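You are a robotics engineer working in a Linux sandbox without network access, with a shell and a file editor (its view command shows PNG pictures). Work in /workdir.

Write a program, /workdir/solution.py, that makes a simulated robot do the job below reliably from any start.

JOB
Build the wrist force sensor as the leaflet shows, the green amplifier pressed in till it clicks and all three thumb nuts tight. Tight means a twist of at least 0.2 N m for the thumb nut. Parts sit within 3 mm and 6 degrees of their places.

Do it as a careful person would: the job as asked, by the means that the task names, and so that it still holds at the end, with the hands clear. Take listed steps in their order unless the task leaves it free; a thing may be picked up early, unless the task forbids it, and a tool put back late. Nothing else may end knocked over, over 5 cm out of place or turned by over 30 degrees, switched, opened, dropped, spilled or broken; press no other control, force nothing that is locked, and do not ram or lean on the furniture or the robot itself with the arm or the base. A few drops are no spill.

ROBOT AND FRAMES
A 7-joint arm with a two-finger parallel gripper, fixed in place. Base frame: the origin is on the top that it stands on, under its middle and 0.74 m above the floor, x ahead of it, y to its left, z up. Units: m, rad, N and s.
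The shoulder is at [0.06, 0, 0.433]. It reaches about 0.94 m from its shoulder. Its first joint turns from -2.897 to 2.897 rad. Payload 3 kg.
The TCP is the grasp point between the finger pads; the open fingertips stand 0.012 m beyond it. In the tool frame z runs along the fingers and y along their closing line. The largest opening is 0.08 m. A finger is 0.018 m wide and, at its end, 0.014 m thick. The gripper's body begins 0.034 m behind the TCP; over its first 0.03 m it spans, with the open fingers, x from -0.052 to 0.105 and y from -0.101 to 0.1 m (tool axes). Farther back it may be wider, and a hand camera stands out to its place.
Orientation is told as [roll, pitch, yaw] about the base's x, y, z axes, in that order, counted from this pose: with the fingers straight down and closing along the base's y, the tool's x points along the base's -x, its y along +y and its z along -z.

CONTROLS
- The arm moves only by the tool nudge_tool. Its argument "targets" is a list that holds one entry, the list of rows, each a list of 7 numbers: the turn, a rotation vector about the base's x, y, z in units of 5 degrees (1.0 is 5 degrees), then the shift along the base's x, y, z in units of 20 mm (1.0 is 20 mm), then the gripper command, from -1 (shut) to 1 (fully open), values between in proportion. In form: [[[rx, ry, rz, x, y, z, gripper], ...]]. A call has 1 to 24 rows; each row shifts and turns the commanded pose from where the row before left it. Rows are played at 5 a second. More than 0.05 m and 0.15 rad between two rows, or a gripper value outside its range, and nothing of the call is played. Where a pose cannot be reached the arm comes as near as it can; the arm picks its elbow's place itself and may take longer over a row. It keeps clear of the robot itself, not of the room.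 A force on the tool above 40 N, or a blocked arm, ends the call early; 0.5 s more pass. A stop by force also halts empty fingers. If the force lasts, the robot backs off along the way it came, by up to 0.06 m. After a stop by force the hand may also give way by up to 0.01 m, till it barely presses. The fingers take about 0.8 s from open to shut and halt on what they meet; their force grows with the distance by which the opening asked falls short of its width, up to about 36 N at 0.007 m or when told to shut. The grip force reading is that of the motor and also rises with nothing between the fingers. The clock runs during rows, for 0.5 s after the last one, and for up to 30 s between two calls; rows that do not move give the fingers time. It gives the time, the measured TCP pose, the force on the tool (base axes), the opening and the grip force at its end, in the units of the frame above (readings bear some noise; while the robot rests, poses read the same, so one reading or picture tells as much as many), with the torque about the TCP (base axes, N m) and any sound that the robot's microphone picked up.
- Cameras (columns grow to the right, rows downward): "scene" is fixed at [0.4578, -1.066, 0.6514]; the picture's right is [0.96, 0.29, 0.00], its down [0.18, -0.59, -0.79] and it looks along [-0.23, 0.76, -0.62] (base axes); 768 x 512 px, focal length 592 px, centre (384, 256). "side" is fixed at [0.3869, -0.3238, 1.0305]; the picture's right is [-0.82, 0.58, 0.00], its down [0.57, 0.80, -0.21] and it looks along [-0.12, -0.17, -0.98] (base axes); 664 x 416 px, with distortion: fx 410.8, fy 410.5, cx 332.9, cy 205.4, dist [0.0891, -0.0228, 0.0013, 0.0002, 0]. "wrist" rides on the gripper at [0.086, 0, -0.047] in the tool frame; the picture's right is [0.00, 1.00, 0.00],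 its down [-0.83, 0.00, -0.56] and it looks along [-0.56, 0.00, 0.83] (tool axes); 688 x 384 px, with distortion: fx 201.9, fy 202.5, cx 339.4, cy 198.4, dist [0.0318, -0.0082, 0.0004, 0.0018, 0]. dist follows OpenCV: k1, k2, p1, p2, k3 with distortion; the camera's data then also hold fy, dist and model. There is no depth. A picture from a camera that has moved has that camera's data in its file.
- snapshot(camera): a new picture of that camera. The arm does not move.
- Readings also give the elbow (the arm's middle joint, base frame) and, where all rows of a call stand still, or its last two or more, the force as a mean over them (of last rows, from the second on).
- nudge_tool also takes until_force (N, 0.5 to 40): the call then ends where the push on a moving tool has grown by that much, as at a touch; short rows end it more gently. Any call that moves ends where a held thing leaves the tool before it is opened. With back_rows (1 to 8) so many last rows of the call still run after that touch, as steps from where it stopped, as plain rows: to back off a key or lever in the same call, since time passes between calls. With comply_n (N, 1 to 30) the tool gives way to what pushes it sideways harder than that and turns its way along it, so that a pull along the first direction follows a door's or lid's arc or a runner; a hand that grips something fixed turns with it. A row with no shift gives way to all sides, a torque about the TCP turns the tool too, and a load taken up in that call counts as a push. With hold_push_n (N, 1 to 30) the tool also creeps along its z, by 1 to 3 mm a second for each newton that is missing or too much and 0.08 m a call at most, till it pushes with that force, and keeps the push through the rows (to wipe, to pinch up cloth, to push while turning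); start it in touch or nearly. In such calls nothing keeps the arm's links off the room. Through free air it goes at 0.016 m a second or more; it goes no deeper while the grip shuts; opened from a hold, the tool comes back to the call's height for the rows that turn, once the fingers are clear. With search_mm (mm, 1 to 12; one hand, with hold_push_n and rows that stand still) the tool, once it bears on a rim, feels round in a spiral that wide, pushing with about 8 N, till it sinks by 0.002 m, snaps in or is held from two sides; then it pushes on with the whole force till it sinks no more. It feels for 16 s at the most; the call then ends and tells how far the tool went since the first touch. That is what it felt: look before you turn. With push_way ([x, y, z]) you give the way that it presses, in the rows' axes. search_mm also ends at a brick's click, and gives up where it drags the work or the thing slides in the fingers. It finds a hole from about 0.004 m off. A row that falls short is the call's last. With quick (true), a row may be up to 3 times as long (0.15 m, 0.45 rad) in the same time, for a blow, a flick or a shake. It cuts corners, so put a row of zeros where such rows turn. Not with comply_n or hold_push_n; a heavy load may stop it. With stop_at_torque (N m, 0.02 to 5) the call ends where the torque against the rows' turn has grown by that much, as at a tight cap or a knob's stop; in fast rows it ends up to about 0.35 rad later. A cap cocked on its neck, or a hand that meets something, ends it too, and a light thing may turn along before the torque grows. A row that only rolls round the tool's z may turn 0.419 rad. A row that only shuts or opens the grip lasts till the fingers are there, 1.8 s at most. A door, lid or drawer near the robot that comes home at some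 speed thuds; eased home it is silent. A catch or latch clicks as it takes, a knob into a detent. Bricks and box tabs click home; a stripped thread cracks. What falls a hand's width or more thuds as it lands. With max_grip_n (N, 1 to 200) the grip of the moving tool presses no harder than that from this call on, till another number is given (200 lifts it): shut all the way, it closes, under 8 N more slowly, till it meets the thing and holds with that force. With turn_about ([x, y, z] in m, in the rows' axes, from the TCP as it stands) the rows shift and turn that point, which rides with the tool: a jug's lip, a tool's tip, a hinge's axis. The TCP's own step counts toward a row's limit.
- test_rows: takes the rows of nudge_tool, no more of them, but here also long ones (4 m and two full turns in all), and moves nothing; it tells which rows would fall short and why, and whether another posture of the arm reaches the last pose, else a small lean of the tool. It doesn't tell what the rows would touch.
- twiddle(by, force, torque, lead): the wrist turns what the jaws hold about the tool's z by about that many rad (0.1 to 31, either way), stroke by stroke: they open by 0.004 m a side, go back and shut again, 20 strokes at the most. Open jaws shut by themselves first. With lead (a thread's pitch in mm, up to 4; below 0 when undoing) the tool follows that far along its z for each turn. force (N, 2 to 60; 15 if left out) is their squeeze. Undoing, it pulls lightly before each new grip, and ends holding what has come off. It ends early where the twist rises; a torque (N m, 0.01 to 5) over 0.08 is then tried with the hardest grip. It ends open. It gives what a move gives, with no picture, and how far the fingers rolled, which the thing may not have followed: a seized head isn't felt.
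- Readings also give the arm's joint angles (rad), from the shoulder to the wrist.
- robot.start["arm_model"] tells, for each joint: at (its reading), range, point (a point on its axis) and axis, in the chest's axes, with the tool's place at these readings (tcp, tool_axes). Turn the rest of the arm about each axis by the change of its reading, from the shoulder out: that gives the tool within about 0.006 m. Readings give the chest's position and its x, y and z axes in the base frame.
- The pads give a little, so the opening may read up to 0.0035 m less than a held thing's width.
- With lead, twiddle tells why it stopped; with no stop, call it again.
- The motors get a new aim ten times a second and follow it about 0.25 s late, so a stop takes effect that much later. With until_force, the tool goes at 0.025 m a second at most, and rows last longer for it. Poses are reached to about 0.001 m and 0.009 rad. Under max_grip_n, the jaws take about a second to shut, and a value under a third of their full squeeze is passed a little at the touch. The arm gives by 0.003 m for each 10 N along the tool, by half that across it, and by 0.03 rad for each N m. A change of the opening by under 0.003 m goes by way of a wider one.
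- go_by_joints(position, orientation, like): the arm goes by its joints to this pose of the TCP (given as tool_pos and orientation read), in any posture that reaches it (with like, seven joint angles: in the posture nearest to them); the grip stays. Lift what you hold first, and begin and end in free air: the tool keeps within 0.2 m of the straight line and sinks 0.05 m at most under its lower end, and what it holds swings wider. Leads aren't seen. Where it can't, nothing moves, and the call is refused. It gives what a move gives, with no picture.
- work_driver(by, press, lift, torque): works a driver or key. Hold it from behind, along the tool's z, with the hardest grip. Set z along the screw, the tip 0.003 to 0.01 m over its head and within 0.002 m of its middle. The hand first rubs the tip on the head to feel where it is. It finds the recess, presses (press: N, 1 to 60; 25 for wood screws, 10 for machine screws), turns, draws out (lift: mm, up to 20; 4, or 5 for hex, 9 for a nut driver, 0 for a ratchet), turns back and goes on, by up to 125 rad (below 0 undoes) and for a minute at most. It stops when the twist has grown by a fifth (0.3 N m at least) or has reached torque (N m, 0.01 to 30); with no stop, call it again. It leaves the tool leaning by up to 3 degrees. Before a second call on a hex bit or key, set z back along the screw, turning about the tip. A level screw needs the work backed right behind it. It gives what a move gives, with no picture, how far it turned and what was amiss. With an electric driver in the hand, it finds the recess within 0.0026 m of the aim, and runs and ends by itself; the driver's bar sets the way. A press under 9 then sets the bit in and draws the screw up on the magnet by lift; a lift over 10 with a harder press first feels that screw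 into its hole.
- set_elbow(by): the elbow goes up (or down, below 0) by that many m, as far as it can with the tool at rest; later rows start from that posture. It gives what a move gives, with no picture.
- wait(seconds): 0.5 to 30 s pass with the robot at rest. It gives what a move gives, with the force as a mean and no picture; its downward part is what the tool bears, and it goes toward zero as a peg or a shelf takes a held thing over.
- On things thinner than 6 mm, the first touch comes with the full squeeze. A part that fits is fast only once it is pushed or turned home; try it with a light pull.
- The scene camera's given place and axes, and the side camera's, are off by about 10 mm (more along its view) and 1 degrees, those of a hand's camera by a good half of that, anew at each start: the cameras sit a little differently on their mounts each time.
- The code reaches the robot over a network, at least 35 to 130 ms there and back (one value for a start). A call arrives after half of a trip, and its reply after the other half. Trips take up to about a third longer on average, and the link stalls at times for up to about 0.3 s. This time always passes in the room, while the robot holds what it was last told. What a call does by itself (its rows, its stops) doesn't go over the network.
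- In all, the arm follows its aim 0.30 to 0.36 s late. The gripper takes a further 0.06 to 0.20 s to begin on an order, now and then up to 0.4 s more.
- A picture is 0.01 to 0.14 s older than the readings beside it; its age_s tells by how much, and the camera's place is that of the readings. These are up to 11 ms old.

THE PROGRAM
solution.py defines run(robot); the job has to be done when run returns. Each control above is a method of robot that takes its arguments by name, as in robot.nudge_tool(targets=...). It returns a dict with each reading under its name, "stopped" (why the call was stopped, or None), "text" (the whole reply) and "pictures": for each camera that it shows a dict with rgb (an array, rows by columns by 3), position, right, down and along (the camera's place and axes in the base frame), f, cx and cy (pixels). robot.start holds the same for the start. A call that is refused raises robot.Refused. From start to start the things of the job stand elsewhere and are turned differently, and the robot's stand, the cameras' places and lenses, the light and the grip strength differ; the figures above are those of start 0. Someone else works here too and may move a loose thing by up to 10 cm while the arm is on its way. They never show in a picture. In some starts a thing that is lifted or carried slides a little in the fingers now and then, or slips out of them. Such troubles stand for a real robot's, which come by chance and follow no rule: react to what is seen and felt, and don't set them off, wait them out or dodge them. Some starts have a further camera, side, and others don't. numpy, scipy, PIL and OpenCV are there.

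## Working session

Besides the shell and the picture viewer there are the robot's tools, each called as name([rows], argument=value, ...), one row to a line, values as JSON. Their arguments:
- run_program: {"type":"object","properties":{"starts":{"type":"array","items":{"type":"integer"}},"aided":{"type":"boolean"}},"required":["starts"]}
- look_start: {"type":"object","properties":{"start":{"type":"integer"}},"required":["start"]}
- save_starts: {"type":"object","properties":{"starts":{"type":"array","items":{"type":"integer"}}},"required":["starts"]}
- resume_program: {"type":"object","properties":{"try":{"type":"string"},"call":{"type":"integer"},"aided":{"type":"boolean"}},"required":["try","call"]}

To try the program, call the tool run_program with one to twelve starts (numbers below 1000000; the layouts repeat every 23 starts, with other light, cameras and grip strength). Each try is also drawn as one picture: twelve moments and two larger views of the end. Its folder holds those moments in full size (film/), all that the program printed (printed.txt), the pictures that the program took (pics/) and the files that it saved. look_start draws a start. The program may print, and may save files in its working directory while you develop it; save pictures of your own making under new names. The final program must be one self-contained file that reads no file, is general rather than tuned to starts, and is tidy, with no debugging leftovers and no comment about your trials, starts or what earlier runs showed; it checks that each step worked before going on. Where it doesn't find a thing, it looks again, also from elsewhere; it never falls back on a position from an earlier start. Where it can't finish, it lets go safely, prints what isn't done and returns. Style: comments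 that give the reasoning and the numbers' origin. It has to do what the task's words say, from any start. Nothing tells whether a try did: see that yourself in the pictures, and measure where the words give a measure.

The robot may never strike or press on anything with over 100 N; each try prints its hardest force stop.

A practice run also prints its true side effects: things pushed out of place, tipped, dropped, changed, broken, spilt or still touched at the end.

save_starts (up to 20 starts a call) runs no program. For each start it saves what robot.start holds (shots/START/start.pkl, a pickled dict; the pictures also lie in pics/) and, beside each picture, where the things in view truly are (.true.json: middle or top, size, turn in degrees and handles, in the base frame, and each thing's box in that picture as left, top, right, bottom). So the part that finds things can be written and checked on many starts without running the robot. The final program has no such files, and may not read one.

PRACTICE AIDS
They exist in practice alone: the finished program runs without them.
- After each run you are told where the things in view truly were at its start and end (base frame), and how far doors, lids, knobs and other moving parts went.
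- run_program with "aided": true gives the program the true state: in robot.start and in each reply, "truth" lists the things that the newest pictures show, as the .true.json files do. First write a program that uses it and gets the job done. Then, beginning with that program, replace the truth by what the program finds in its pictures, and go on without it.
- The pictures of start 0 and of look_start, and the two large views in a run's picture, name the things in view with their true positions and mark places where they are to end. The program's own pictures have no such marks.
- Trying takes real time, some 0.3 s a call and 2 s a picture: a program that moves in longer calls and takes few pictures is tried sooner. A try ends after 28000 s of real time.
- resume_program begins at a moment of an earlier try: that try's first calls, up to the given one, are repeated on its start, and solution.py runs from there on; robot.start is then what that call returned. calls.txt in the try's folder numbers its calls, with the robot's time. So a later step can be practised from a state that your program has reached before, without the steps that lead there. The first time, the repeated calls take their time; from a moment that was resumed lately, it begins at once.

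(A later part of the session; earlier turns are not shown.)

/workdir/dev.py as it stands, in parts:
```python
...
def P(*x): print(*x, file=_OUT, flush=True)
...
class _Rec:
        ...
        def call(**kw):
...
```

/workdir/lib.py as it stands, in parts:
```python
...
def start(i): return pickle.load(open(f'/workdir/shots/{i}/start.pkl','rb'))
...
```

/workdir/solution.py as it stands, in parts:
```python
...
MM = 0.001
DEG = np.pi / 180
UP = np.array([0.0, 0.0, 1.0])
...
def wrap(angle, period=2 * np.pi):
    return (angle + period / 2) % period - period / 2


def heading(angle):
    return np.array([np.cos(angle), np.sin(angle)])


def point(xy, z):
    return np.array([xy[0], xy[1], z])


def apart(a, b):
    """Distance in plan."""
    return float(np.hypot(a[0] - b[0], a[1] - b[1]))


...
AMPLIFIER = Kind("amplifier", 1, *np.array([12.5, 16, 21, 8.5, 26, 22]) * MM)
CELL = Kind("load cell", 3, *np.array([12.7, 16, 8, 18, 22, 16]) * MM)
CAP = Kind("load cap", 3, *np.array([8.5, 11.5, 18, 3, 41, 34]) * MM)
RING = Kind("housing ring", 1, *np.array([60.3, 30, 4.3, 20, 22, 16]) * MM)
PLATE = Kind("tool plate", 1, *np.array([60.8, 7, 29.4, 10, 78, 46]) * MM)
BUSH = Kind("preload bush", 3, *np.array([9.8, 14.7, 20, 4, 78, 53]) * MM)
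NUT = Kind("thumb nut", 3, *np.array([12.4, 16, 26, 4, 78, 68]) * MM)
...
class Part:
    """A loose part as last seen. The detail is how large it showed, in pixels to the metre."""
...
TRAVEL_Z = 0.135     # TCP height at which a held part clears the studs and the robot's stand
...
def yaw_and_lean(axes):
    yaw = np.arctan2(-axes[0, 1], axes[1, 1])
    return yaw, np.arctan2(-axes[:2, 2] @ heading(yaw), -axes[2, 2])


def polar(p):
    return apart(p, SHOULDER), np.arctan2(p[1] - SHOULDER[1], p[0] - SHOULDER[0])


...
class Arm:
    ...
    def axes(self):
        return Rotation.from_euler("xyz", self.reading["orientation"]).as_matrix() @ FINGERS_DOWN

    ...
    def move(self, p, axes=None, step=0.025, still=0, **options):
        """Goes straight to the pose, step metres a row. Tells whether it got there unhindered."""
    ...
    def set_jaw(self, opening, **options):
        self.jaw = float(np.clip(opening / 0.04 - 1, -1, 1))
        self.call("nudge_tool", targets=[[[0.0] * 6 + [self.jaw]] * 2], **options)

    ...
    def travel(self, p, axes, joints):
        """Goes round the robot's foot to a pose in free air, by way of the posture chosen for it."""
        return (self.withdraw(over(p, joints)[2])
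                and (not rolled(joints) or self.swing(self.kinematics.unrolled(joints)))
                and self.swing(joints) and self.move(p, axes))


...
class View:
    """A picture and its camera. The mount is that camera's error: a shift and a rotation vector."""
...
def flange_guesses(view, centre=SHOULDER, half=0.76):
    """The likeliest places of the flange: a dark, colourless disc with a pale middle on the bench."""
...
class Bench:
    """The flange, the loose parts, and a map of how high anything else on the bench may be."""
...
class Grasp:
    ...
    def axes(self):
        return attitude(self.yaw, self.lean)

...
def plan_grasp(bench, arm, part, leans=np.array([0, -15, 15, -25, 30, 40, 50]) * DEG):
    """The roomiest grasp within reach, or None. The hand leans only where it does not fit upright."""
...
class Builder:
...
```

run_program(starts=[8,0,1,3,4,5,7,9,10,11,12,13], aided=true)

```text
start 8: the program ran to its end; ended at 411 s after 323 calls; force stops 0; side effects: none; picture: runs/015_start8/film.png
truly, at the start (base frame, m): load cell middle [0.189, -0.227, 0.013], turned 10.0 degrees; load cap middle [0.343, -0.336, 0.006], turned 36.0 degrees; preload bush middle [0.122, -0.249, 0.008], turned 135.0 degrees; load cell middle [0.384, -0.245, 0.013], turned -2.0 degrees; load cap middle [0.345, -0.457, 0.006], turned -8.0 degrees; preload bush middle [0.417, -0.377, 0.008], turned -147.0 degrees; load cell middle [0.334, -0.169, 0.013], turned 34.0 degrees; load cap middle [0.294, -0.099, 0.006], turned -67.0 degrees; preload bush middle [0.141, -0.331, 0.008], turned 163.0 degrees; housing ring middle [0.346, -0.572, 0.015], turned 86.0 degrees; tool plate middle [0.115, -0.56, 0.011], turned -34.0 degrees;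 amplifier module middle [0.251, -0.561, 0.008], turned 89.0 degrees; thumb nut middle [0.39, -0.307, 0.008], turned -112.0 degrees; thumb nut middle [0.355, -0.399, 0.008], turned 16.0 degrees; thumb nut middle [0.378, -0.022, 0.008], turned -123.0 degrees; sensor flange middle [0.235, -0.395, 0.039], turned 90.0 degrees
truly, at the end (base frame, m): load cell middle [0.189, -0.227, 0.013], turned 10.0 degrees; load cap middle [0.341, -0.336, 0.006], turned 36.0 degrees; preload bush middle [0.122, -0.249, 0.008], turned 135.0 degrees; load cell middle [0.386, -0.245, 0.013], turned -2.0 degrees; load cap middle [0.345, -0.458, 0.006], turned -9.0 degrees; preload bush middle [0.417, -0.377, 0.008], turned -147.0 degrees; load cell middle [0.335, -0.169, 0.013], turned 35.0 degrees; load cap middle [0.294, -0.099, 0.006], turned -67.0 degrees; preload bush middle [0.141, -0.332, 0.008], turned 156.0 degrees; housing ring middle [0.347, -0.573, 0.015], turned 86.0 degrees; tool plate middle [0.116, -0.56, 0.011], turned -34.0 degrees; amplifier module middle [0.252, -0.563, 0.008], turned 89.0 degrees; thumb nut middle [0.359, -0.355, 0.008], turned 35.0 degrees; thumb nut middle [0.355, -0.399, 0.008], turned 16.0 degrees; thumb nut middle [0.378, -0.022, 0.008], turned -123.0 degrees; sensor flange middle [0.235, -0.395, 0.039], turned 90.0 degrees

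start 0: the program ran to its end; ended at 380 s after 323 calls; force stops 0; side effects: none; picture: runs/015_start0/film.png
truly, at the start (base frame, m): load cell middle [0.271, -0.097, 0.013], turned 140.0 degrees; load cap middle [0.388, -0.374, 0.006], turned -122.0 degrees; preload bush middle [0.37, -0.264, 0.008], turned 47.0 degrees; load cell middle [0.223, -0.197, 0.013], turned 167.0 degrees; load cap middle [0.267, -0.23, 0.006], turned 11.0 degrees; preload bush middle [0.387, -0.425, 0.008], turned 64.0 degrees; load cell middle [0.092, -0.403, 0.013], turned -10.0 degrees; load cap middle [0.39, -0.215, 0.006], turned -107.0 degrees; preload bush middle [0.25, -0.291, 0.008], turned 110.0 degrees; housing ring middle [0.347, -0.6, 0.015], turned 95.0 degrees; tool plate middle [0.187, -0.552, 0.011], turned -168.0 degrees; amplifier module middle [0.091, -0.33, 0.008], turned -86.0 degrees; thumb nut middle [0.07, -0.192, 0.008], turned -95.0 degrees; thumb nut middle [0.359, -0.109, 0.008], turned -55.0 degrees; thumb nut middle [0.319, -0.264, 0.008], turned 125.0 degrees; sensor flange middle [0.235, -0.395, 0.039], turned 90.0 degrees
truly, at the end (base frame, m): load cell middle [0.271, -0.097, 0.013], turned 140.0 degrees; load cap middle [0.388, -0.374, 0.006], turned -121.0 degrees; preload bush middle [0.371, -0.264, 0.008], turned 50.0 degrees; load cell middle [0.223, -0.197, 0.013], turned 167.0 degrees; load cap middle [0.267, -0.23, 0.006], turned 11.0 degrees; preload bush middle [0.387, -0.425, 0.008], turned 64.0 degrees; load cell middle [0.091, -0.403, 0.013], turned -10.0 degrees; load cap middle [0.389, -0.215, 0.006], turned -107.0 degrees; preload bush middle [0.25, -0.291, 0.008], turned 110.0 degrees; housing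 ring middle [0.348, -0.6, 0.015], turned 94.0 degrees; tool plate middle [0.187, -0.552, 0.011], turned -168.0 degrees; amplifier module middle [0.092, -0.33, 0.008], turned -87.0 degrees; thumb nut middle [0.07, -0.192, 0.008], turned -95.0 degrees; thumb nut middle [0.359, -0.109, 0.008], turned -55.0 degrees; thumb nut middle [0.319, -0.264, 0.008], turned 125.0 degrees; sensor flange middle [0.235, -0.395, 0.039], turned 90.0 degrees

start 1: the program crashed; ended at 0 s after 0 calls; force stops 0; side effects: none; picture: runs/015_start1/film.png
truly, at the start (base frame, m): load cell middle [0.069, -0.466, 0.013], turned 131.0 degrees; load cap middle [0.374, -0.488, 0.006], turned 167.0 degrees; preload bush middle [0.091, -0.239, 0.008], turned 160.0 degrees; load cell middle [0.168, -0.288, 0.013], turned -89.0 degrees; load cap middle [0.368, -0.353, 0.006], turned -90.0 degrees; preload bush middle [0.395, -0.305, 0.008], turned 157.0 degrees; load cell middle [0.336, -0.252, 0.013], turned 56.0 degrees; load cap middle [0.323, -0.099, 0.006], turned 138.0 degrees; preload bush middle [0.261, -0.09, 0.008], turned 166.0 degrees; housing ring middle [0.313, -0.593, 0.015], turned 76.0 degrees; tool plate middle [0.143, -0.569, 0.011], turned 175.0 degrees; amplifier module middle [0.267, -0.23, 0.008], turned 17.0 degrees; thumb nut middle [0.151, -0.208, 0.008], turned -142.0 degrees; thumb nut middle [0.355, -0.419, 0.008], turned -135.0 degrees; thumb nut middle [0.209, -0.174, 0.008], turned 60.0 degrees; force sensor leaflet middle [-0.084, -0.418, 0.133], turned 96.0 degrees
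truly, at the end (base frame, m): load cell middle [0.069, -0.466, 0.013], turned 131.0 degrees; load cap middle [0.374, -0.488, 0.006], turned 167.0 degrees; preload bush middle [0.091, -0.239, 0.008], turned 160.0 degrees; load cell middle [0.168, -0.288, 0.013], turned -89.0 degrees; load cap middle [0.368, -0.353, 0.006], turned -90.0 degrees; preload bush middle [0.395, -0.305, 0.008], turned 157.0 degrees; load cell middle [0.336, -0.252, 0.013], turned 56.0 degrees; load cap middle [0.323, -0.099, 0.006], turned 138.0 degrees; preload bush middle [0.261, -0.09, 0.008], turned 166.0 degrees; housing ring middle [0.313, -0.593, 0.015], turned 76.0 degrees; tool plate middle [0.143, -0.569, 0.011], turned 175.0 degrees; amplifier module middle [0.267, -0.23, 0.008], turned 17.0 degrees; thumb nut middle [0.151, -0.208, 0.008], turned -142.0 degrees; thumb nut middle [0.355, -0.419, 0.008], turned -135.0 degrees; thumb nut middle [0.209, -0.174, 0.008], turned 60.0 degrees; force sensor leaflet middle [-0.084, -0.418, 0.133], turned 96.0 degrees
Traceback (most recent call last):
  File "solution.py", line 1041, in run
    T=things(robot.start); fl=[t for t in T if 'flange' in t['name']][0]
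                              ~~~~~~~~~~~~~~~~~~~~~~~~~~~~~~~~~~~~~~~^^^
IndexError: list index out of range

start 3: the program crashed; ended at 0 s after 0 calls; force stops 0; side effects: none; picture: runs/015_start3/film.png
truly, at the start (base frame, m): load cell middle [0.351, -0.314, 0.013], turned -174.0 degrees; load cap middle [0.329, -0.031, 0.006], turned -112.0 degrees; preload bush middle [0.354, -0.434, 0.008], turned 113.0 degrees; load cell middle [0.226, -0.191, 0.013], turned 28.0 degrees; load cap middle [0.375, -0.482, 0.006], turned 21.0 degrees; preload bush middle [0.297, -0.234, 0.008], turned -31.0 degrees; load cell middle [0.325, -0.168, 0.013], turned -87.0 degrees; load cap middle [0.195, -0.25, 0.006], turned -165.0 degrees; preload bush middle [0.164, -0.173, 0.008], turned 32.0 degrees; housing ring middle [0.345, -0.606, 0.015], turned 179.0 degrees; tool plate middle [0.169, -0.555, 0.011], turned 89.0 degrees; amplifier module middle [0.089, -0.408, 0.008], turned -2.0 degrees; thumb nut middle [0.425, -0.238, 0.008], turned -18.0 degrees; thumb nut middle [0.374, -0.142, 0.008], turned 149.0 degrees; thumb nut middle [0.288, -0.285, 0.008], turned -42.0 degrees; force sensor leaflet middle [-0.111, -0.383, 0.133], turned 93.0 degrees
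truly, at the end (base frame, m): load cell middle [0.351, -0.314, 0.013], turned -174.0 degrees; load cap middle [0.329, -0.031, 0.006], turned -112.0 degrees; preload bush middle [0.354, -0.434, 0.008], turned 113.0 degrees; load cell middle [0.226, -0.191, 0.013], turned 28.0 degrees; load cap middle [0.375, -0.482, 0.006], turned 21.0 degrees; preload bush middle [0.297, -0.234, 0.008], turned -31.0 degrees; load cell middle [0.325, -0.168, 0.013], turned -87.0 degrees; load cap middle [0.195, -0.25, 0.006], turned -165.0 degrees; preload bush middle [0.164, -0.173, 0.008], turned 32.0 degrees; housing ring middle [0.345, -0.606, 0.015], turned 179.0 degrees; tool plate middle [0.169, -0.555, 0.011], turned 89.0 degrees; amplifier module middle [0.089, -0.408, 0.008], turned -2.0 degrees; thumb nut middle [0.425, -0.238, 0.008], turned -18.0 degrees; thumb nut middle [0.374, -0.142, 0.008], turned 149.0 degrees; thumb nut middle [0.288, -0.285, 0.008], turned -42.0 degrees; force sensor leaflet middle [-0.111, -0.383, 0.133], turned 93.0 degrees
Traceback (most recent call last):
  File "solution.py", line 1041, in run
    T=things(robot.start); fl=[t for t in T if 'flange' in t['name']][0]
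                              ~~~~~~~~~~~~~~~~~~~~~~~~~~~~~~~~~~~~~~~^^^
IndexError: list index out of range

start 4: the program crashed; ended at 0 s after 0 calls; force stops 0; side effects: none; picture: runs/015_start4/film.png
truly, at the start (base frame, m): load cell middle [0.565, -0.369, 0.013], turned -72.0 degrees; load cap middle [0.37, -0.392, 0.006], turned -38.0 degrees; preload bush middle [0.31, -0.396, 0.008], turned -136.0 degrees; load cell middle [0.654, -0.264, 0.013], turned -162.0 degrees; load cap middle [0.542, -0.425, 0.006], turned 21.0 degrees; preload bush middle [0.559, -0.272, 0.008], turned 134.0 degrees; load cell middle [0.574, -0.173, 0.013], turned -52.0 degrees; load cap middle [0.363, -0.455, 0.006], turned -12.0 degrees; preload bush middle [0.466, -0.249, 0.008], turned -62.0 degrees; housing ring middle [0.188, -0.38, 0.015], turned 30.0 degrees; tool plate middle [0.192, -0.199, 0.011], turned 14.0 degrees; amplifier module middle [0.318, -0.165, 0.008], turned -51.0 degrees; thumb nut middle [0.451, -0.306, 0.008], turned 6.0 degrees; thumb nut middle [0.497, -0.431, 0.008], turned -61.0 degrees; thumb nut middle [0.418, -0.135, 0.008], turned 94.0 degrees; tennis ball middle [0.026, -0.269, 0.037], turned 1.0 degrees
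truly, at the end (base frame, m): load cell middle [0.565, -0.369, 0.013], turned -72.0 degrees; load cap middle [0.37, -0.392, 0.006], turned -38.0 degrees; preload bush middle [0.31, -0.396, 0.008], turned -136.0 degrees; load cell middle [0.654, -0.264, 0.013], turned -162.0 degrees; load cap middle [0.542, -0.425, 0.006], turned 21.0 degrees; preload bush middle [0.559, -0.272, 0.008], turned 134.0 degrees; load cell middle [0.574, -0.173, 0.013], turned -52.0 degrees; load cap middle [0.363, -0.455, 0.006], turned -12.0 degrees; preload bush middle [0.466, -0.249, 0.008], turned -62.0 degrees; housing ring middle [0.188, -0.38, 0.015], turned 30.0 degrees; tool plate middle [0.192, -0.199, 0.011], turned 14.0 degrees; amplifier module middle [0.318, -0.165, 0.008], turned -51.0 degrees; thumb nut middle [0.451, -0.306, 0.008], turned 6.0 degrees; thumb nut middle [0.497, -0.431, 0.008], turned -61.0 degrees; thumb nut middle [0.418, -0.135, 0.008], turned 94.0 degrees; tennis ball middle [0.026, -0.269, 0.037], turned 1.0 degrees
Traceback (most recent call last):
  File "solution.py", line 1041, in run
    T=things(robot.start); fl=[t for t in T if 'flange' in t['name']][0]
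                              ~~~~~~~~~~~~~~~~~~~~~~~~~~~~~~~~~~~~~~~^^^
IndexError: list index out of range

start 5: the program crashed; ended at 0 s after 0 calls; force stops 0; side effects: none; picture: runs/015_start5/film.png
truly, at the start (base frame, m): load cell middle [0.084, -0.347, 0.013], turned 106.0 degrees; load cap middle [0.341, -0.141, 0.006], turned -76.0 degrees; preload bush middle [0.348, -0.243, 0.008], turned 169.0 degrees; load cell middle [0.179, -0.24, 0.013], turned 143.0 degrees; load cap middle [0.412, -0.147, 0.006], turned -165.0 degrees; preload bush middle [0.273, -0.292, 0.008], turned -108.0 degrees; load cell middle [0.289, -0.035, 0.013], turned 44.0 degrees; load cap middle [0.405, -0.202, 0.006], turned -68.0 degrees; preload bush middle [0.065, -0.254, 0.008], turned -90.0 degrees; housing ring middle [0.333, -0.542, 0.015], turned 89.0 degrees; tool plate middle [0.129, -0.558, 0.011], turned -5.0 degrees; amplifier module middle [0.134, -0.309, 0.008], turned 50.0 degrees; thumb nut middle [0.359, -0.397, 0.008], turned -134.0 degrees; thumb nut middle [0.241, -0.205, 0.008], turned -59.0 degrees; thumb nut middle [0.37, -0.307, 0.008], turned 158.0 degrees; force sensor leaflet middle [-0.085, -0.466, 0.133], turned 95.0 degrees
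truly, at the end (base frame, m): load cell middle [0.084, -0.347, 0.013], turned 106.0 degrees; load cap middle [0.341, -0.141, 0.006], turned -76.0 degrees; preload bush middle [0.348, -0.243, 0.008], turned 169.0 degrees; load cell middle [0.179, -0.24, 0.013], turned 143.0 degrees; load cap middle [0.412, -0.147, 0.006], turned -165.0 degrees; preload bush middle [0.273, -0.292, 0.008], turned -108.0 degrees; load cell middle [0.289, -0.035, 0.013], turned 44.0 degrees; load cap middle [0.405, -0.202, 0.006], turned -68.0 degrees; preload bush middle [0.065, -0.254, 0.008], turned -90.0 degrees; housing ring middle [0.333, -0.542, 0.015], turned 89.0 degrees; tool plate middle [0.129, -0.558, 0.011], turned -5.0 degrees; amplifier module middle [0.134, -0.309, 0.008], turned 50.0 degrees; thumb nut middle [0.359, -0.397, 0.008], turned -134.0 degrees; thumb nut middle [0.241, -0.205, 0.008], turned -59.0 degrees; thumb nut middle [0.37, -0.307, 0.008], turned 158.0 degrees; force sensor leaflet middle [-0.085, -0.466, 0.133], turned 95.0 degrees
Traceback (most recent call last):
  File "solution.py", line 1041, in run
    T=things(robot.start); fl=[t for t in T if 'flange' in t['name']][0]
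                              ~~~~~~~~~~~~~~~~~~~~~~~~~~~~~~~~~~~~~~~^^^
IndexError: list index out of range

start 7: the program ran to its end; ended at 377 s after 298 calls; force stops 0; side effects: none; picture: runs/015_start7/film.png
truly, at the start (base frame, m): load cell middle [0.278, -0.154, 0.013], turned -52.0 degrees; load cap middle [0.085, -0.433, 0.006], turned 40.0 degrees; preload bush middle [0.134, -0.427, 0.008], turned -39.0 degrees; load cell middle [0.401, -0.437, 0.013], turned -29.0 degrees; load cap middle [0.226, -0.153, 0.006], turned 71.0 degrees; preload bush middle [0.372, -0.087, 0.008], turned -17.0 degrees; load cell middle [0.225, -0.284, 0.013], turned -83.0 degrees; load cap middle [0.326, -0.462, 0.006], turned 2.0 degrees; preload bush middle [0.173, -0.187, 0.008], turned 117.0 degrees; housing ring middle [0.314, -0.577, 0.015], turned 90.0 degrees; tool plate middle [0.156, -0.553, 0.011], turned 85.0 degrees; amplifier module middle [0.373, -0.339, 0.008], turned 79.0 degrees; thumb nut middle [0.281, -0.261, 0.008], turned -146.0 degrees; thumb nut middle [0.366, -0.255, 0.008], turned -65.0 degrees; thumb nut middle [0.118, -0.372, 0.008], turned -7.0 degrees; sensor flange middle [0.235, -0.395, 0.039], turned 90.0 degrees
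truly, at the end (base frame, m): load cell middle [0.278, -0.154, 0.013], turned -52.0 degrees; load cap middle [0.086, -0.432, 0.006], turned 40.0 degrees; preload bush middle [0.055, -0.373, 0.008], turned -35.0 degrees; load cell middle [0.4, -0.437, 0.013], turned -29.0 degrees; load cap middle [0.226, -0.153, 0.006], turned 71.0 degrees; preload bush middle [0.372, -0.087, 0.008], turned -17.0 degrees; load cell middle [0.225, -0.284, 0.013], turned -85.0 degrees; load cap middle [0.326, -0.462, 0.006], turned 2.0 degrees; preload bush middle [0.173, -0.187, 0.008], turned 117.0 degrees; housing ring middle [0.315, -0.577, 0.015], turned 90.0 degrees; tool plate middle [0.156, -0.553, 0.011], turned 86.0 degrees; amplifier module middle [0.372, -0.339, 0.008], turned 79.0 degrees; thumb nut middle [0.281, -0.261, 0.008], turned -146.0 degrees; thumb nut middle [0.365, -0.254, 0.008], turned -64.0 degrees; thumb nut middle [0.118, -0.372, 0.008], turned -7.0 degrees; sensor flange middle [0.235, -0.395, 0.039], turned 90.0 degrees

start 9: the program crashed; ended at 0 s after 0 calls; force stops 0; side effects: none; picture: runs/015_start9/film.png
truly, at the start (base frame, m): load cell middle [0.486, -0.362, 0.013], turned -166.0 degrees; load cap middle [0.58, -0.444, 0.006], turned 37.0 degrees; preload bush middle [0.506, -0.461, 0.008], turned 56.0 degrees; load cell middle [0.588, -0.346, 0.013], turned -94.0 degrees; load cap middle [0.505, -0.226, 0.006], turned 171.0 degrees; preload bush middle [0.438, -0.389, 0.008], turned -86.0 degrees; load cell middle [0.359, -0.426, 0.013], turned 51.0 degrees; load cap middle [0.393, -0.182, 0.006], turned 153.0 degrees; preload bush middle [0.45, -0.19, 0.008], turned -11.0 degrees; housing ring middle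 [0.174, -0.378, 0.015], turned -11.0 degrees; tool plate middle [0.178, -0.217, 0.011], turned -75.0 degrees; amplifier module middle [0.32, -0.092, 0.008], turned 74.0 degrees; thumb nut middle [0.693, -0.307, 0.008], turned 133.0 degrees; thumb nut middle [0.497, -0.102, 0.008], turned 179.0 degrees; thumb nut middle [0.64, -0.38, 0.008], turned -161.0 degrees; force sensor leaflet middle [0.448, 0.054, 0.133], turned -2.0 degrees
truly, at the end (base frame, m): load cell middle [0.486, -0.362, 0.013], turned -166.0 degrees; load cap middle [0.58, -0.444, 0.006], turned 37.0 degrees; preload bush middle [0.506, -0.461, 0.008], turned 56.0 degrees; load cell middle [0.588, -0.346, 0.013], turned -94.0 degrees; load cap middle [0.505, -0.226, 0.006], turned 171.0 degrees; preload bush middle [0.438, -0.389, 0.008], turned -86.0 degrees; load cell middle [0.359, -0.426, 0.013], turned 51.0 degrees; load cap middle [0.393, -0.182, 0.006], turned 153.0 degrees; preload bush middle [0.45, -0.19, 0.008], turned -11.0 degrees; housing ring middle [0.174, -0.378, 0.015], turned -11.0 degrees; tool plate middle [0.178, -0.217, 0.011], turned -75.0 degrees; amplifier module middle [0.32, -0.092, 0.008], turned 74.0 degrees; thumb nut middle [0.693, -0.307, 0.008], turned 133.0 degrees; thumb nut middle [0.497, -0.102, 0.008], turned 179.0 degrees; thumb nut middle [0.64, -0.38, 0.008], turned -161.0 degrees; force sensor leaflet middle [0.448, 0.054, 0.133], turned -2.0 degrees
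Traceback (most recent call last):
  File "solution.py", line 1041, in run
    T=things(robot.start); fl=[t for t in T if 'flange' in t['name']][0]
                              ~~~~~~~~~~~~~~~~~~~~~~~~~~~~~~~~~~~~~~~^^^
IndexError: list index out of range

start 10: the program ran to its end; ended at 378 s after 305 calls; force stops 0; side effects: none; picture: runs/015_start10/film.png
truly, at the start (base frame, m): load cell middle [0.086, -0.188, 0.013], turned 99.0 degrees; load cap middle [0.296, -0.282, 0.006], turned 5.0 degrees; preload bush middle [0.38, -0.293, 0.008], turned -156.0 degrees; load cell middle [0.367, -0.386, 0.013], turned 25.0 degrees; load cap middle [0.055, -0.309, 0.006], turned -163.0 degrees; preload bush middle [0.211, -0.202, 0.008], turned -7.0 degrees; load cell middle [0.34, -0.438, 0.013], turned -128.0 degrees; load cap middle [0.333, -0.321, 0.006], turned 4.0 degrees; preload bush middle [0.124, -0.238, 0.008], turned 145.0 degrees; housing ring middle [0.352, -0.548, 0.015], turned 84.0 degrees; tool plate middle [0.114, -0.636, 0.011], turned 100.0 degrees; amplifier module middle [0.138, -0.355, 0.008], turned 109.0 degrees; thumb nut middle [0.285, -0.188, 0.008], turned 60.0 degrees; thumb nut middle [0.295, -0.127, 0.008], turned -8.0 degrees; thumb nut middle [0.21, -0.281, 0.008], turned 70.0 degrees; sensor flange middle [0.235, -0.395, 0.039], turned 90.0 degrees
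truly, at the end (base frame, m): load cell middle [0.086, -0.188, 0.013], turned 99.0 degrees; load cap middle [0.297, -0.279, 0.006], turned 1.0 degrees; preload bush middle [0.379, -0.294, 0.008], turned -155.0 degrees; load cell middle [0.366, -0.386, 0.013], turned 25.0 degrees; load cap middle [0.055, -0.309, 0.006], turned -163.0 degrees; preload bush middle [0.211, -0.202, 0.008], turned -7.0 degrees; load cell middle [0.319, -0.421, 0.012], turned -126.0 degrees; load cap middle [0.333, -0.32, 0.006], turned 3.0 degrees; preload bush middle [0.124, -0.238, 0.008], turned 145.0 degrees; housing ring middle [0.27, -0.576, 0.015], turned 83.0 degrees; tool plate middle [0.114, -0.637, 0.011], turned 100.0 degrees; amplifier module middle [0.086, -0.362, 0.008], turned 67.0 degrees; thumb nut middle [0.285, -0.188, 0.008], turned 60.0 degrees; thumb nut middle [0.295, -0.127, 0.008], turned -8.0 degrees; thumb nut middle [0.211, -0.281, 0.008], turned 69.0 degrees; sensor flange middle [0.235, -0.395, 0.039], turned 90.0 degrees

start 11: the program ran to its end; ended at 403 s after 323 calls; force stops 0; side effects: none; picture: runs/015_start11/film.png
truly, at the start (base frame, m): load cell middle [0.225, -0.172, 0.013], turned -53.0 degrees; load cap middle [0.099, -0.193, 0.006], turned -13.0 degrees; preload bush middle [0.3, -0.12, 0.008], turned 134.0 degrees; load cell middle [0.347, -0.423, 0.013], turned -168.0 degrees; load cap middle [0.215, -0.235, 0.006], turned 133.0 degrees; preload bush middle [0.115, -0.233, 0.008], turned 152.0 degrees; load cell middle [0.402, -0.432, 0.013], turned 19.0 degrees; load cap middle [0.175, -0.493, 0.006], turned -157.0 degrees; preload bush middle [0.245, -0.278, 0.008], turned -92.0 degrees; housing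 ring middle [0.338, -0.575, 0.015], turned 89.0 degrees; tool plate middle [0.179, -0.605, 0.011], turned 96.0 degrees; amplifier module middle [0.138, -0.418, 0.008], turned -55.0 degrees; thumb nut middle [0.086, -0.417, 0.008], turned -8.0 degrees; thumb nut middle [0.362, -0.277, 0.008], turned 26.0 degrees; thumb nut middle [0.297, -0.24, 0.008], turned 101.0 degrees; sensor flange middle [0.235, -0.395, 0.039], turned 90.0 degrees
truly, at the end (base frame, m): load cell middle [0.225, -0.172, 0.013], turned -53.0 degrees; load cap middle [0.099, -0.193, 0.006], turned -13.0 degrees; preload bush middle [0.3, -0.12, 0.008], turned 134.0 degrees; load cell middle [0.347, -0.424, 0.013], turned -168.0 degrees; load cap middle [0.215, -0.235, 0.006], turned 133.0 degrees; preload bush middle [0.115, -0.233, 0.008], turned 152.0 degrees; load cell middle [0.402, -0.431, 0.013], turned 20.0 degrees; load cap middle [0.173, -0.493, 0.006], turned -158.0 degrees; preload bush middle [0.245, -0.279, 0.008], turned -96.0 degrees; housing ring middle [0.337, -0.577, 0.015], turned 90.0 degrees; tool plate middle [0.177, -0.605, 0.011], turned 96.0 degrees; amplifier module middle [0.137, -0.419, 0.008], turned -55.0 degrees; thumb nut middle [0.086, -0.417, 0.008], turned -8.0 degrees; thumb nut middle [0.361, -0.277, 0.008], turned 26.0 degrees; thumb nut middle [0.297, -0.24, 0.008], turned 101.0 degrees; sensor flange middle [0.235, -0.395, 0.039], turned 90.0 degrees

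start 12: the program ran to its end; ended at 316 s after 263 calls; force stops 0; side effects: none; picture: runs/015_start12/film.png
truly, at the start (base frame, m): load cell middle [0.088, -0.405, 0.013], turned -130.0 degrees; load cap middle [0.34, -0.135, 0.006], turned -78.0 degrees; preload bush middle [0.081, -0.308, 0.008], turned -107.0 degrees; load cell middle [0.294, -0.236, 0.013], turned 165.0 degrees; load cap middle [0.086, -0.204, 0.006], turned -53.0 degrees; preload bush middle [0.219, -0.207, 0.008], turned 24.0 degrees; load cell middle [0.367, -0.28, 0.013], turned -85.0 degrees; load cap middle [0.357, -0.328, 0.006], turned -122.0 degrees; preload bush middle [0.324, -0.087, 0.008], turned 19.0 degrees; housing ring middle [0.31, -0.564, 0.015], turned 91.0 degrees; tool plate middle [0.134, -0.572, 0.011], turned 19.0 degrees; amplifier module middle [0.136, -0.456, 0.008], turned 72.0 degrees; thumb nut middle [0.133, -0.28, 0.008], turned 6.0 degrees; thumb nut middle [0.356, -0.4, 0.008], turned -131.0 degrees; thumb nut middle [0.374, -0.052, 0.008], turned 138.0 degrees; sensor flange middle [0.235, -0.395, 0.039], turned 90.0 degrees
truly, at the end (base frame, m): load cell middle [0.115, -0.416, 0.013], turned -107.0 degrees; load cap middle [0.313, -0.183, 0.006], turned -59.0 degrees; preload bush middle [0.081, -0.308, 0.008], turned -107.0 degrees; load cell middle [0.292, -0.236, 0.013], turned 164.0 degrees; load cap middle [0.086, -0.204, 0.006], turned -53.0 degrees; preload bush middle [0.219, -0.207, 0.008], turned 24.0 degrees; load cell middle [0.367, -0.28, 0.013], turned -85.0 degrees; load cap middle [0.365, -0.33, 0.009], turned -113.0 degrees; preload bush middle [0.324, -0.087, 0.008], turned 19.0 degrees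; housing ring middle [0.311, -0.565, 0.015], turned 90.0 degrees; tool plate middle [0.135, -0.572, 0.011], turned 19.0 degrees; amplifier module middle [0.137, -0.456, 0.008], turned 72.0 degrees; thumb nut middle [0.133, -0.28, 0.008], turned 6.0 degrees; thumb nut middle [0.359, -0.398, 0.008], turned -132.0 degrees; thumb nut middle [0.374, -0.052, 0.008], turned 138.0 degrees; sensor flange middle [0.235, -0.395, 0.039], turned 90.0 degrees

start 13: the program crashed; ended at 0 s after 0 calls; force stops 0; side effects: none; picture: runs/015_start13/film.png
truly, at the start (base frame, m): load cell middle [0.337, -0.079, 0.013], turned 44.0 degrees; load cap middle [0.257, -0.151, 0.006], turned -12.0 degrees; preload bush middle [0.386, -0.368, 0.008], turned 156.0 degrees; load cell middle [0.219, -0.22, 0.013], turned -61.0 degrees; load cap middle [0.276, -0.244, 0.006], turned -35.0 degrees; preload bush middle [0.349, -0.428, 0.008], turned -26.0 degrees; load cell middle [0.243, -0.288, 0.013], turned 78.0 degrees; load cap middle [0.165, -0.25, 0.006], turned -125.0 degrees; preload bush middle [0.12, -0.335, 0.008], turned -111.0 degrees; housing ring middle [0.312, -0.548, 0.015], turned -79.0 degrees; tool plate middle [0.125, -0.606, 0.011], turned -86.0 degrees; amplifier module middle [0.07, -0.323, 0.008], turned 126.0 degrees; thumb nut middle [0.114, -0.425, 0.008], turned -42.0 degrees; thumb nut middle [0.408, -0.43, 0.008], turned -59.0 degrees; thumb nut middle [0.347, -0.27, 0.008], turned -80.0 degrees
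truly, at the end (base frame, m): load cell middle [0.337, -0.079, 0.013], turned 44.0 degrees; load cap middle [0.257, -0.151, 0.006], turned -12.0 degrees; preload bush middle [0.386, -0.368, 0.008], turned 156.0 degrees; load cell middle [0.219, -0.22, 0.013], turned -61.0 degrees; load cap middle [0.276, -0.244, 0.006], turned -35.0 degrees; preload bush middle [0.349, -0.428, 0.008], turned -26.0 degrees; load cell middle [0.243, -0.288, 0.013], turned 78.0 degrees; load cap middle [0.165, -0.25, 0.006], turned -125.0 degrees; preload bush middle [0.12, -0.335, 0.008], turned -111.0 degrees; housing ring middle [0.312, -0.548, 0.015], turned -79.0 degrees; tool plate middle [0.125, -0.606, 0.011], turned -86.0 degrees; amplifier module middle [0.07, -0.323, 0.008], turned 126.0 degrees; thumb nut middle [0.114, -0.425, 0.008], turned -42.0 degrees; thumb nut middle [0.408, -0.43, 0.008], turned -59.0 degrees; thumb nut middle [0.347, -0.27, 0.008], turned -80.0 degrees
Traceback (most recent call last):
  File "solution.py", line 1041, in run
    T=things(robot.start); fl=[t for t in T if 'flange' in t['name']][0]
                              ~~~~~~~~~~~~~~~~~~~~~~~~~~~~~~~~~~~~~~~^^^
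IndexError: list index out of range
```

```bash
cd /workdir; for s in 8 0 7 10 11 12; do echo == $s $(tail -1 runs/015_start$s/out.txt | grep -o '([0-9]*)') $(grep -o ' ([0-9]*) ' runs/015_start$s/out.txt | tail -1) $(stat -c %y runs/015_start$s/out.txt | cut -c12-19); python - $s <<'E'
import sys,re,numpy as np
L=[l.strip() for l in open(f'/workdir/runs/015_start{sys.argv[1]}/out.txt') if l.startswith('RES') and 'take' not in l[:10] and 'took' not in l[:10]]
prev=None;n=0
for l in L:
    if 'DROP' in l or 'LANDED' in l or 'moved' in l or 'unseen' in l: print('  ',l); prev=None; continue
    m=re.search(r'rel \[(.*?)\] tilt (\S+) yaw (\S+) w (\S+) ff (\S+)',l); v=np.array(m[1].split(),float)
    if 'lifted' in l:
        n+=1
        if abs(v[0])>1.5 or float(m[2])>2 or (abs(v[1])>1.5 and 'ring' not in l) or n==1: print('  ',n,l)
    elif prev is not None and (np.abs(v-prev[0]).max()>1.3 or abs(float(m[2])-prev[1])>2 or abs(float(m[3])-prev[2])>2): print('  ',n,prev[3]); print('     ->',l)
    prev=(v,float(m[2]),float(m[3]),l)
print('picks',n)
E
done
```

```text
== 8 (461) (461) 19:42:14
   1 RES lifted amplifier t 18.0 rel [ 0.3  0.5 12.6] tilt 0 yaw 90 w 21.3 ff 23.1 at [0.252, -0.561, 0.081] [0.073, 0.089]
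   RES DROP thumb nut 318.2 [ 389. -307.  135.] heard: thud
   RES LANDED thumb nut t 323.3 rel [ 29.9 -48.2 126.5] tilt 180 yaw 35 w 30.2 ff 0.1 at [0.359, -0.355, 0.008] [0.0, 0.016]
picks 14
== 0 (457) (457) 19:41:54
   1 RES lifted amplifier t 16.4 rel [-0.5 -0.4 11.6] tilt 0 yaw -91 w 21.0 ff 35.5 at [0.091, -0.33, 0.083] [0.075, 0.091]
picks 14
== 7 (422) (422) 19:41:43
   1 RES lifted amplifier t 16.1 rel [ 0.   0.  10.8] tilt 0 yaw 90 w 21.1 ff 25.7 at [0.373, -0.339, 0.084] [0.076, 0.092]
   2 RES back load cell t 51.2 rel [ 0.7  0.2 19. ] tilt 0 yaw -40 w 6.5 ff 26.4 at [0.225, -0.284, 0.116] [0.104, 0.129]
     -> RES down load cell t 54.7 rel [ 0.9  0.  17.7] tilt 0 yaw -40 w 6.5 ff 25.9 at [0.224, -0.284, 0.013] [0.0, 0.025]
picks 12
== 10 (442) (442) 19:41:08
   1 RES lifted amplifier t 16.5 rel [ 0.5 -0.2 12.4] tilt 0 yaw 89 w 21.2 ff 33.7 at [0.137, -0.356, 0.082] [0.074, 0.09]
   RES DROP load cap 80.5 [ 295. -282.   27.] heard: thud
   RES LANDED load cap t 86.3 rel [ -2.6   3.  127.9] tilt 0 yaw -13 w 30.0 ff 0.1 at [0.297, -0.278, 0.006] [0.0, 0.012]
   RES DROP load cell 208.6 [ 339. -438.   38.]
   RES LANDED load cell t 214.2 rel [-18.4  20.1 122.5] tilt 90 yaw 144 w 29.7 ff 0.0 at [0.319, -0.421, 0.012] [-0.002, 0.027]
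   11 RES lifted amplifier t 313.3 rel [-0.4 -0.5 11.6] tilt 0 yaw 89 w 21.0 ff 34.2 at [0.137, -0.356, 0.083] [0.075, 0.091]
     -> RES swung amplifier t 316.5 rel [-15.6  13.9 126.6] tilt 0 yaw 106 w 0.0 ff 26.3 at [0.086, -0.362, 0.008] [0.0, 0.016]
   RES DROP amplifier 317.3 [  65. -363.  134.] heard: thud
   RES LANDED amplifier t 322.5 rel [-15.4  13.8 126.5] tilt 0 yaw 106 w 29.9 ff 0.0 at [0.086, -0.362, 0.008] [0.0, 0.016]
picks 13
== 11 (504) (504) 19:41:29
   1 RES lifted amplifier t 17.1 rel [-0.5  0.2 12.2] tilt 0 yaw -90 w 21.2 ff 24.1 at [0.138, -0.417, 0.082] [0.074, 0.09]
   10 RES back preload bush t 283.5 rel [ 1.  -0.1  9.6] tilt 0 yaw -107 w 18.4 ff 24.5 at [0.245, -0.278, 0.125] [0.117, 0.133]
     -> RES down preload bush t 287.2 rel [ 1.  -0.6  8.4] tilt 0 yaw -111 w 18.0 ff 24.3 at [0.245, -0.279, 0.008] [0.0, 0.015]
picks 14
== 12 (375) 19:40:47
   1 RES lifted amplifier t 16.1 rel [-1.1 -0.2 12.1] tilt 0 yaw 90 w 21.0 ff 28.7 at [0.136, -0.457, 0.081] [0.073, 0.089]
   2 RES swung load cell t 46.8 rel [ 0.5 -0.  17.7] tilt 0 yaw 180 w 6.6 ff 29.6 at [0.335, -0.187, 0.116] [0.103, 0.128]
     -> RES back load cell t 49.8 rel [ 0.6  0.3 18.6] tilt 0 yaw -180 w 6.6 ff 29.4 at [0.293, -0.235, 0.116] [0.104, 0.129]
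   3 RES lifted load cap t 71.2 rel [-1.6  0.4  9. ] tilt 0 yaw -63 w 16.7 ff 29.2 at [0.342, -0.136, 0.086] [0.08, 0.092]
   3 RES lifted load cap t 71.2 rel [-1.6  0.4  9. ] tilt 0 yaw -63 w 16.7 ff 29.2 at [0.342, -0.136, 0.086] [0.08, 0.092]
     -> RES swung load cap t 74.3 rel [ -5.7   3.8 132.6] tilt 0 yaw -77 w 0.0 ff 22.4 at [0.312, -0.183, 0.006] [0.0, 0.012]
   RES DROP load cap 75.1 [ 307. -189.  138.] heard: thud
   RES LANDED load cap t 80.1 rel [ -5.3   4.8 128.2] tilt 0 yaw -77 w 30.0 ff 0.1 at [0.312, -0.183, 0.006] [0.0, 0.012]
   4 RES lifted thumb nut t 95.5 rel [-1.8 -0.6  9.2] tilt 0 yaw -162 w 24.7 ff 29.4 at [0.358, -0.4, 0.086] [0.078, 0.094]
   9 RES lifted thumb nut t 234.7 rel [-1.6  0.1  9.3] tilt 0 yaw -177 w 25.1 ff 29.6 at [0.36, -0.398, 0.086] [0.078, 0.095]
   11 RES lifted load cell t 289.3 rel [  4.9 -29.2  82.5] tilt 0 yaw 178 w 0.0 ff 21.5 at [0.115, -0.416, 0.013] [0.0, 0.025]
   RES DROP load cell 290.1 [  88. -404.   96.]
   RES LANDED load cell t 295.3 rel [  5.7 -29.3 122.6] tilt 0 yaw 178 w 30.0 ff 0.1 at [0.115, -0.416, 0.013] [0.0, 0.025]
   12 RES lifted load cap t 310.3 rel [-2.  -7.3 87.2] tilt 89 yaw 172 w 0.0 ff 22.8 at [0.365, -0.329, 0.009] [-0.003, 0.021]
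   RES DROP load cap 311.1 [ 358. -329.   97.]
   RES LANDED load cap t 316.3 rel [  1.2  -6.5 123.4] tilt 90 yaw 172 w 29.7 ff 0.0 at [0.365, -0.33, 0.009] [-0.002, 0.02]
picks 12
```

```bash
cd /workdir; for s in 8 10 12; do echo == $s; grep -B7 "RES DROP" runs/015_start$s/out.txt | grep -v "snap\|RES take\|RES [ls]" | sed 's/ q \[.*\] / /' | cut -c1-200; done
```

```text
== 8
 #246 nudge 312.9 (364) [388.7, -306.3, 135.2] [0.1, 0.1, 0.0] F [0.3, 0.8, -0.5] w 25.0 
 #247 go_by 314.9 (366) [443.3, -234.9, 134.6] [0.2, 0.2, 56.9] F [-0.5, 0.6, -1.0] w 25.0 
 #249 go_by 317.0 (369) [389.9, -306.9, 135.0] [0.0, 0.4, 0.3] F [0.1, -0.5, -0.5] w 24.8  heard: thud
 #250 nudge 318.2 (370) [388.9, -307.3, 134.6] [0.2, 0.0, -0.2] F [0.7, -0.5, 0.1] w 0.1 STOP stopped in row 1: the held thing left the tool; the commanded pose is now the measured one
RES DROP thumb nut 318.2 [ 389. -307.  135.] heard: thud
== 10
 #62 go_by 77.3 (129) [295.7, -281.5, 134.4] [0.1, 0.1, 14.7] F [-0.2, 0.4, -0.2] w 17.0 
 #63 nudge 78.3 (130) [295.6, -282.3, 135.0] [0.2, 0.1, 15.2] F [-0.2, -0.6, -0.4] w 17.0 
RES back load cap t 78.3 rel [-1.4 -0.1  9. ] tilt 0 yaw -10 w 17.0 ff 33.8 at [0.297, -0.282, 0.126] [0.12, 0.132]
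 #65 nudge 80.5 (133) [295.3, -281.5, 27.4] [0.1, 0.1, 15.2] F [-0.4, 0.7, -0.9] w 0.2 STOP heard: thud stopped in row 6: the held thing left the tool; the commanded pose is now the measured one
RES DROP load cap 80.5 [ 295. -282.   27.] heard: thud
--
 #165 go_by 205.5 (265) [340.4, -438.7, 134.9] [0.1, 0.1, 89.8] F [0.3, -0.5, -0.3] w 6.4 
 #166 nudge 206.4 (266) [340.4, -438.7, 134.9] [0.1, 0.1, 89.8] F [0.7, 0.4, -0.5] w 6.4 
RES back load cell t 206.4 rel [-0.7 -0.6 18.9] tilt 0 yaw 140 w 6.4 ff 34.2 at [0.341, -0.438, 0.116] [0.104, 0.129]
 #168 nudge 208.6 (270) [339.2, -438.5, 37.7] [0.1, 0.1, 89.8] F [-0.1, 0.6, 0.1] w 0.0 STOP stopped in row 5: the held thing left the tool; the commanded pose is now the measured one
RES DROP load cell 208.6 [ 339. -438.   38.] 
--
 #253 nudge 314.5 (380) [136.6, -353.8, 134.5] [-0.1, -0.2, 18.9] F [0.1, -0.1, -0.4] w 21.0 
 #254 go_by 316.5 (382) [64.6, -362.7, 134.5] [0.0, -0.3, -38.7] F [1.2, -0.4, 0.3] w 0.0  heard: thud
 #256 go_by 317.3 (384) [64.7, -362.7, 134.4] [0.0, -0.3, -38.5] F [-0.3, -0.2, 0.3] w 0.0 STOP stopped: the held thing left the tool; the commanded pose is now the measured one
RES DROP amplifier 317.3 [  65. -363.  134.] heard: thud
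== 12
 #59 nudge 72.3 (103) [339.6, -135.4, 138.2] [0.2, 0.0, -15.0] F [-1.1, -1.2, 0.3] w 16.7 
 #60 go_by 74.3 (106) [307.3, -188.7, 138.6] [0.0, -0.3, 19.5] F [-0.4, 0.1, -0.1] w 0.0  heard: thud
 #62 go_by 75.1 (108) [307.3, -188.7, 138.5] [0.0, -0.3, 19.4] F [0.1, -0.8, -0.3] w 0.0 STOP stopped: the held thing left the tool; the commanded pose is now the measured one
RES DROP load cap 75.1 [ 307. -189.  138.] heard: thud
--
 #239 nudge 286.4 (350) [88.1, -405.9, 30.5] [0.1, 0.1, 74.9] F [0.29, -0.96, 2.23] w 6.6 
RES took [  0.84   0.33 -30.5 ] 0.0066 [ 0.29 -0.96  2.23]
 #240 nudge 287.6 (350) [87.5, -404.4, 33.8] [0.2, 0.0, 74.9] F [0.2, 0.8, 0.0] w 6.6 
 #241 nudge 289.3 (352) [88.4, -403.7, 95.6] [0.2, 0.0, 74.9] F [0.2, 0.6, -0.2] w 0.0 
 #243 nudge 290.1 (353) [88.3, -404.0, 95.6] [0.1, 0.0, 74.9] F [0.3, -0.3, 0.7] w 0.0 STOP stopped in row 1: the held thing left the tool; the commanded pose is now the measured one
RES DROP load cell 290.1 [  88. -404.   96.] 
--
 #255 nudge 307.3 (368) [357.4, -328.3, 15.3] [0.1, 0.0, 74.9] F [0.09, -0.1, 0.07] w 16.7 
RES took [  0.19   0.46 -15.3 ] 0.0167 [ 0.09 -0.1   0.07]
 #256 nudge 308.4 (369) [357.1, -327.2, 19.1] [0.1, 0.0, 74.9] F [-0.2, -0.6, -0.7] w 16.7 
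 #257 nudge 310.3 (370) [357.6, -329.1, 96.2] [0.1, 0.0, 74.9] F [-0.4, -0.3, 0.7] w 0.0 
 #259 nudge 311.1 (372) [357.5, -329.0, 97.0] [0.2, 0.0, 74.9] F [0.4, -0.9, -0.3] w 0.0 STOP stopped in row 1: the held thing left the tool; the commanded pose is now the measured one
RES DROP load cap 311.1 [ 358. -329.   97.] 
```

```bash
cd /workdir; cat > probe_slip.py <<'E'

NAMES={'amplifier module':AMPLIFIER,'load cell':CELL,'load cap':CAP,'housing ring':RING,'tool plate':PLATE,'preload bush':BUSH,'thumb nut':NUT}
def things(r):
    T=r['truth']
    return T['things'] if isinstance(T,dict) else T
def run(robot):
    r=_Rec(robot); B=Builder(r); a=B.arm
    g=max((g for c,p in robot.start['pictures'].items() if c!='wrist' for g in flange_guesses(View(p))),key=lambda g:g[0])[1]
    bench=B.bench=Bench(g,0); bench.built=[(g,0,0.075,0.078)]; bench.clutter=np.zeros_like(bench.heights)
    def refresh(T):
        bench.parts=[Part(NAMES[t['name']],np.array(t['centre'][:2]),yaw=np.radians(t['yaw']-90)) for t in T if t['name'] in NAMES and (t['tilt']<5 or t['tilt']>175) and t['foot_top_z'][0]<0.002]
    def inhand(kind,tag):
        T=things(r.snapshot(camera='wrist')); c=[t for t in T if NAMES.get(t['name']) is kind]
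        if not c: P('RES',tag,'unseen'); return
        t=min(c,key=lambda t:np.linalg.norm(np.array(t['centre'])-a.at))
        P('RES',tag,kind.name,'t',a.reading['time'],'rel',np.round(a.axes.T@(np.array(t['centre'])-a.at)*1000,1),'tilt',t['tilt'],'yaw',round(float(wrap(np.radians(t['yaw'])-yaw_and_lean(a.axes)[0])/DEG)),'w',round(a.width*1000,1),'ff',a.reading['finger_force'],'at',t['centre'],t['foot_top_z'])
        return t
    refresh(things(robot.start)); k=int(abs(robot.start['tool_pos'][0])*1e4)%2
    a.move(point(a.aim,0.2))
    for kind in [AMPLIFIER,CELL,CAP,BUSH,CELL,CAP,NUT,CELL,CAP]:
        opts=[p for p in bench.parts if p.kind is kind and 0.3<polar(p.xy)[0] and 0.1<apart(p.xy,bench.centre)<0.3]
        if not opts: continue
        part=opts[k%len(opts)]
        g=plan_grasp(bench,a,part,leans=[0])
        if g is None: continue
        a.set_jaw(g.opening)
        if not a.travel(g.hover,g.axes,g.joints): continue
        c=[t for t in things(r.snapshot(camera='wrist')) if NAMES.get(t['name']) is kind and apart(t['centre'],part.xy)<0.004]
        if not c: P('RES moved',kind.name); bench.parts.remove(part); continue
        a.move(g.tcp+0.02*UP); a.move(g.tcp,step=0.005,until_force=5)
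        for rep in range(4):
            k+=1; grip=(6,200)[k%2]
            def chk():
                if a.width<w-0.003: raise Dropped
            try:
                a.set_jaw(0,max_grip_n=grip); w=a.width; t0=a.reading['time']
                if rep<2: inhand(kind,'gripped%d'%grip)
                up=g.tcp+0.035*UP; d=point(heading(polar(up)[1]+np.pi/2),0)*0.08
                if apart(up+d,bench.centre)<apart(up-d,bench.centre): d=-d
                a.move(up,step=0.01); chk()
                for _ in range(2):
                    a.move(up+d,step=0.015); chk(); a.move(up,step=0.015); chk()
                a.call('wait',seconds=0.5); inhand(kind,'carried%d'%grip)
                a.move(g.tcp+6*MM*UP,step=0.01); chk(); a.move(g.tcp,step=0.003,until_force=4); chk()
                a.set_jaw(g.opening); a.move(g.tcp)
            except Dropped:
                P('RES DROP',grip,kind.name,round(a.reading['time']-t0,1),np.round(a.at*1000),np.round(g.tcp*1000),a.heard[-40:]); a.heard=''
                a.set_jaw(0.03); a.move(point(a.aim,TRAVEL_Z)); a.call('wait',seconds=2); inhand(kind,'LANDED')
                refresh(things(r.snapshot(camera='scene')))
                break
        a.move(point(a.aim,TRAVEL_Z))
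E
cat src/*.py dev.py probe_slip.py > solution.py; cat > slipstat.py <<'E'
import sys,re,glob,numpy as np
for f in sorted(glob.glob(f'/workdir/runs/{sys.argv[1]}_*/out.txt')):
    L=[l.strip() for l in open(f) if l.startswith('RES')]; n=0; ref={}
    print('==',f.split('/')[-2])
    for l in L:
        if 'DROP' in l or 'LANDED' in l or 'moved' in l or 'unseen' in l: print('  ',n,l[4:]); continue
        m=re.search(r'rel \[(.*?)\] tilt (\S+) yaw (\S+) w (\S+) ff (\S+)',l); v=np.array(m[1].split(),float)
        if 'gripped' in l: prev=(v,float(m[2]),float(m[3]))
        else:
            n+=1
            if np.abs(v-prev[0]).max()>1.6 or abs(float(m[2])-prev[1])>2 or abs(float(m[3])-prev[2])>4: print('  ',n,prev,l[4:120])
    print('   picks',n)
E
```

```text
(no output)
```

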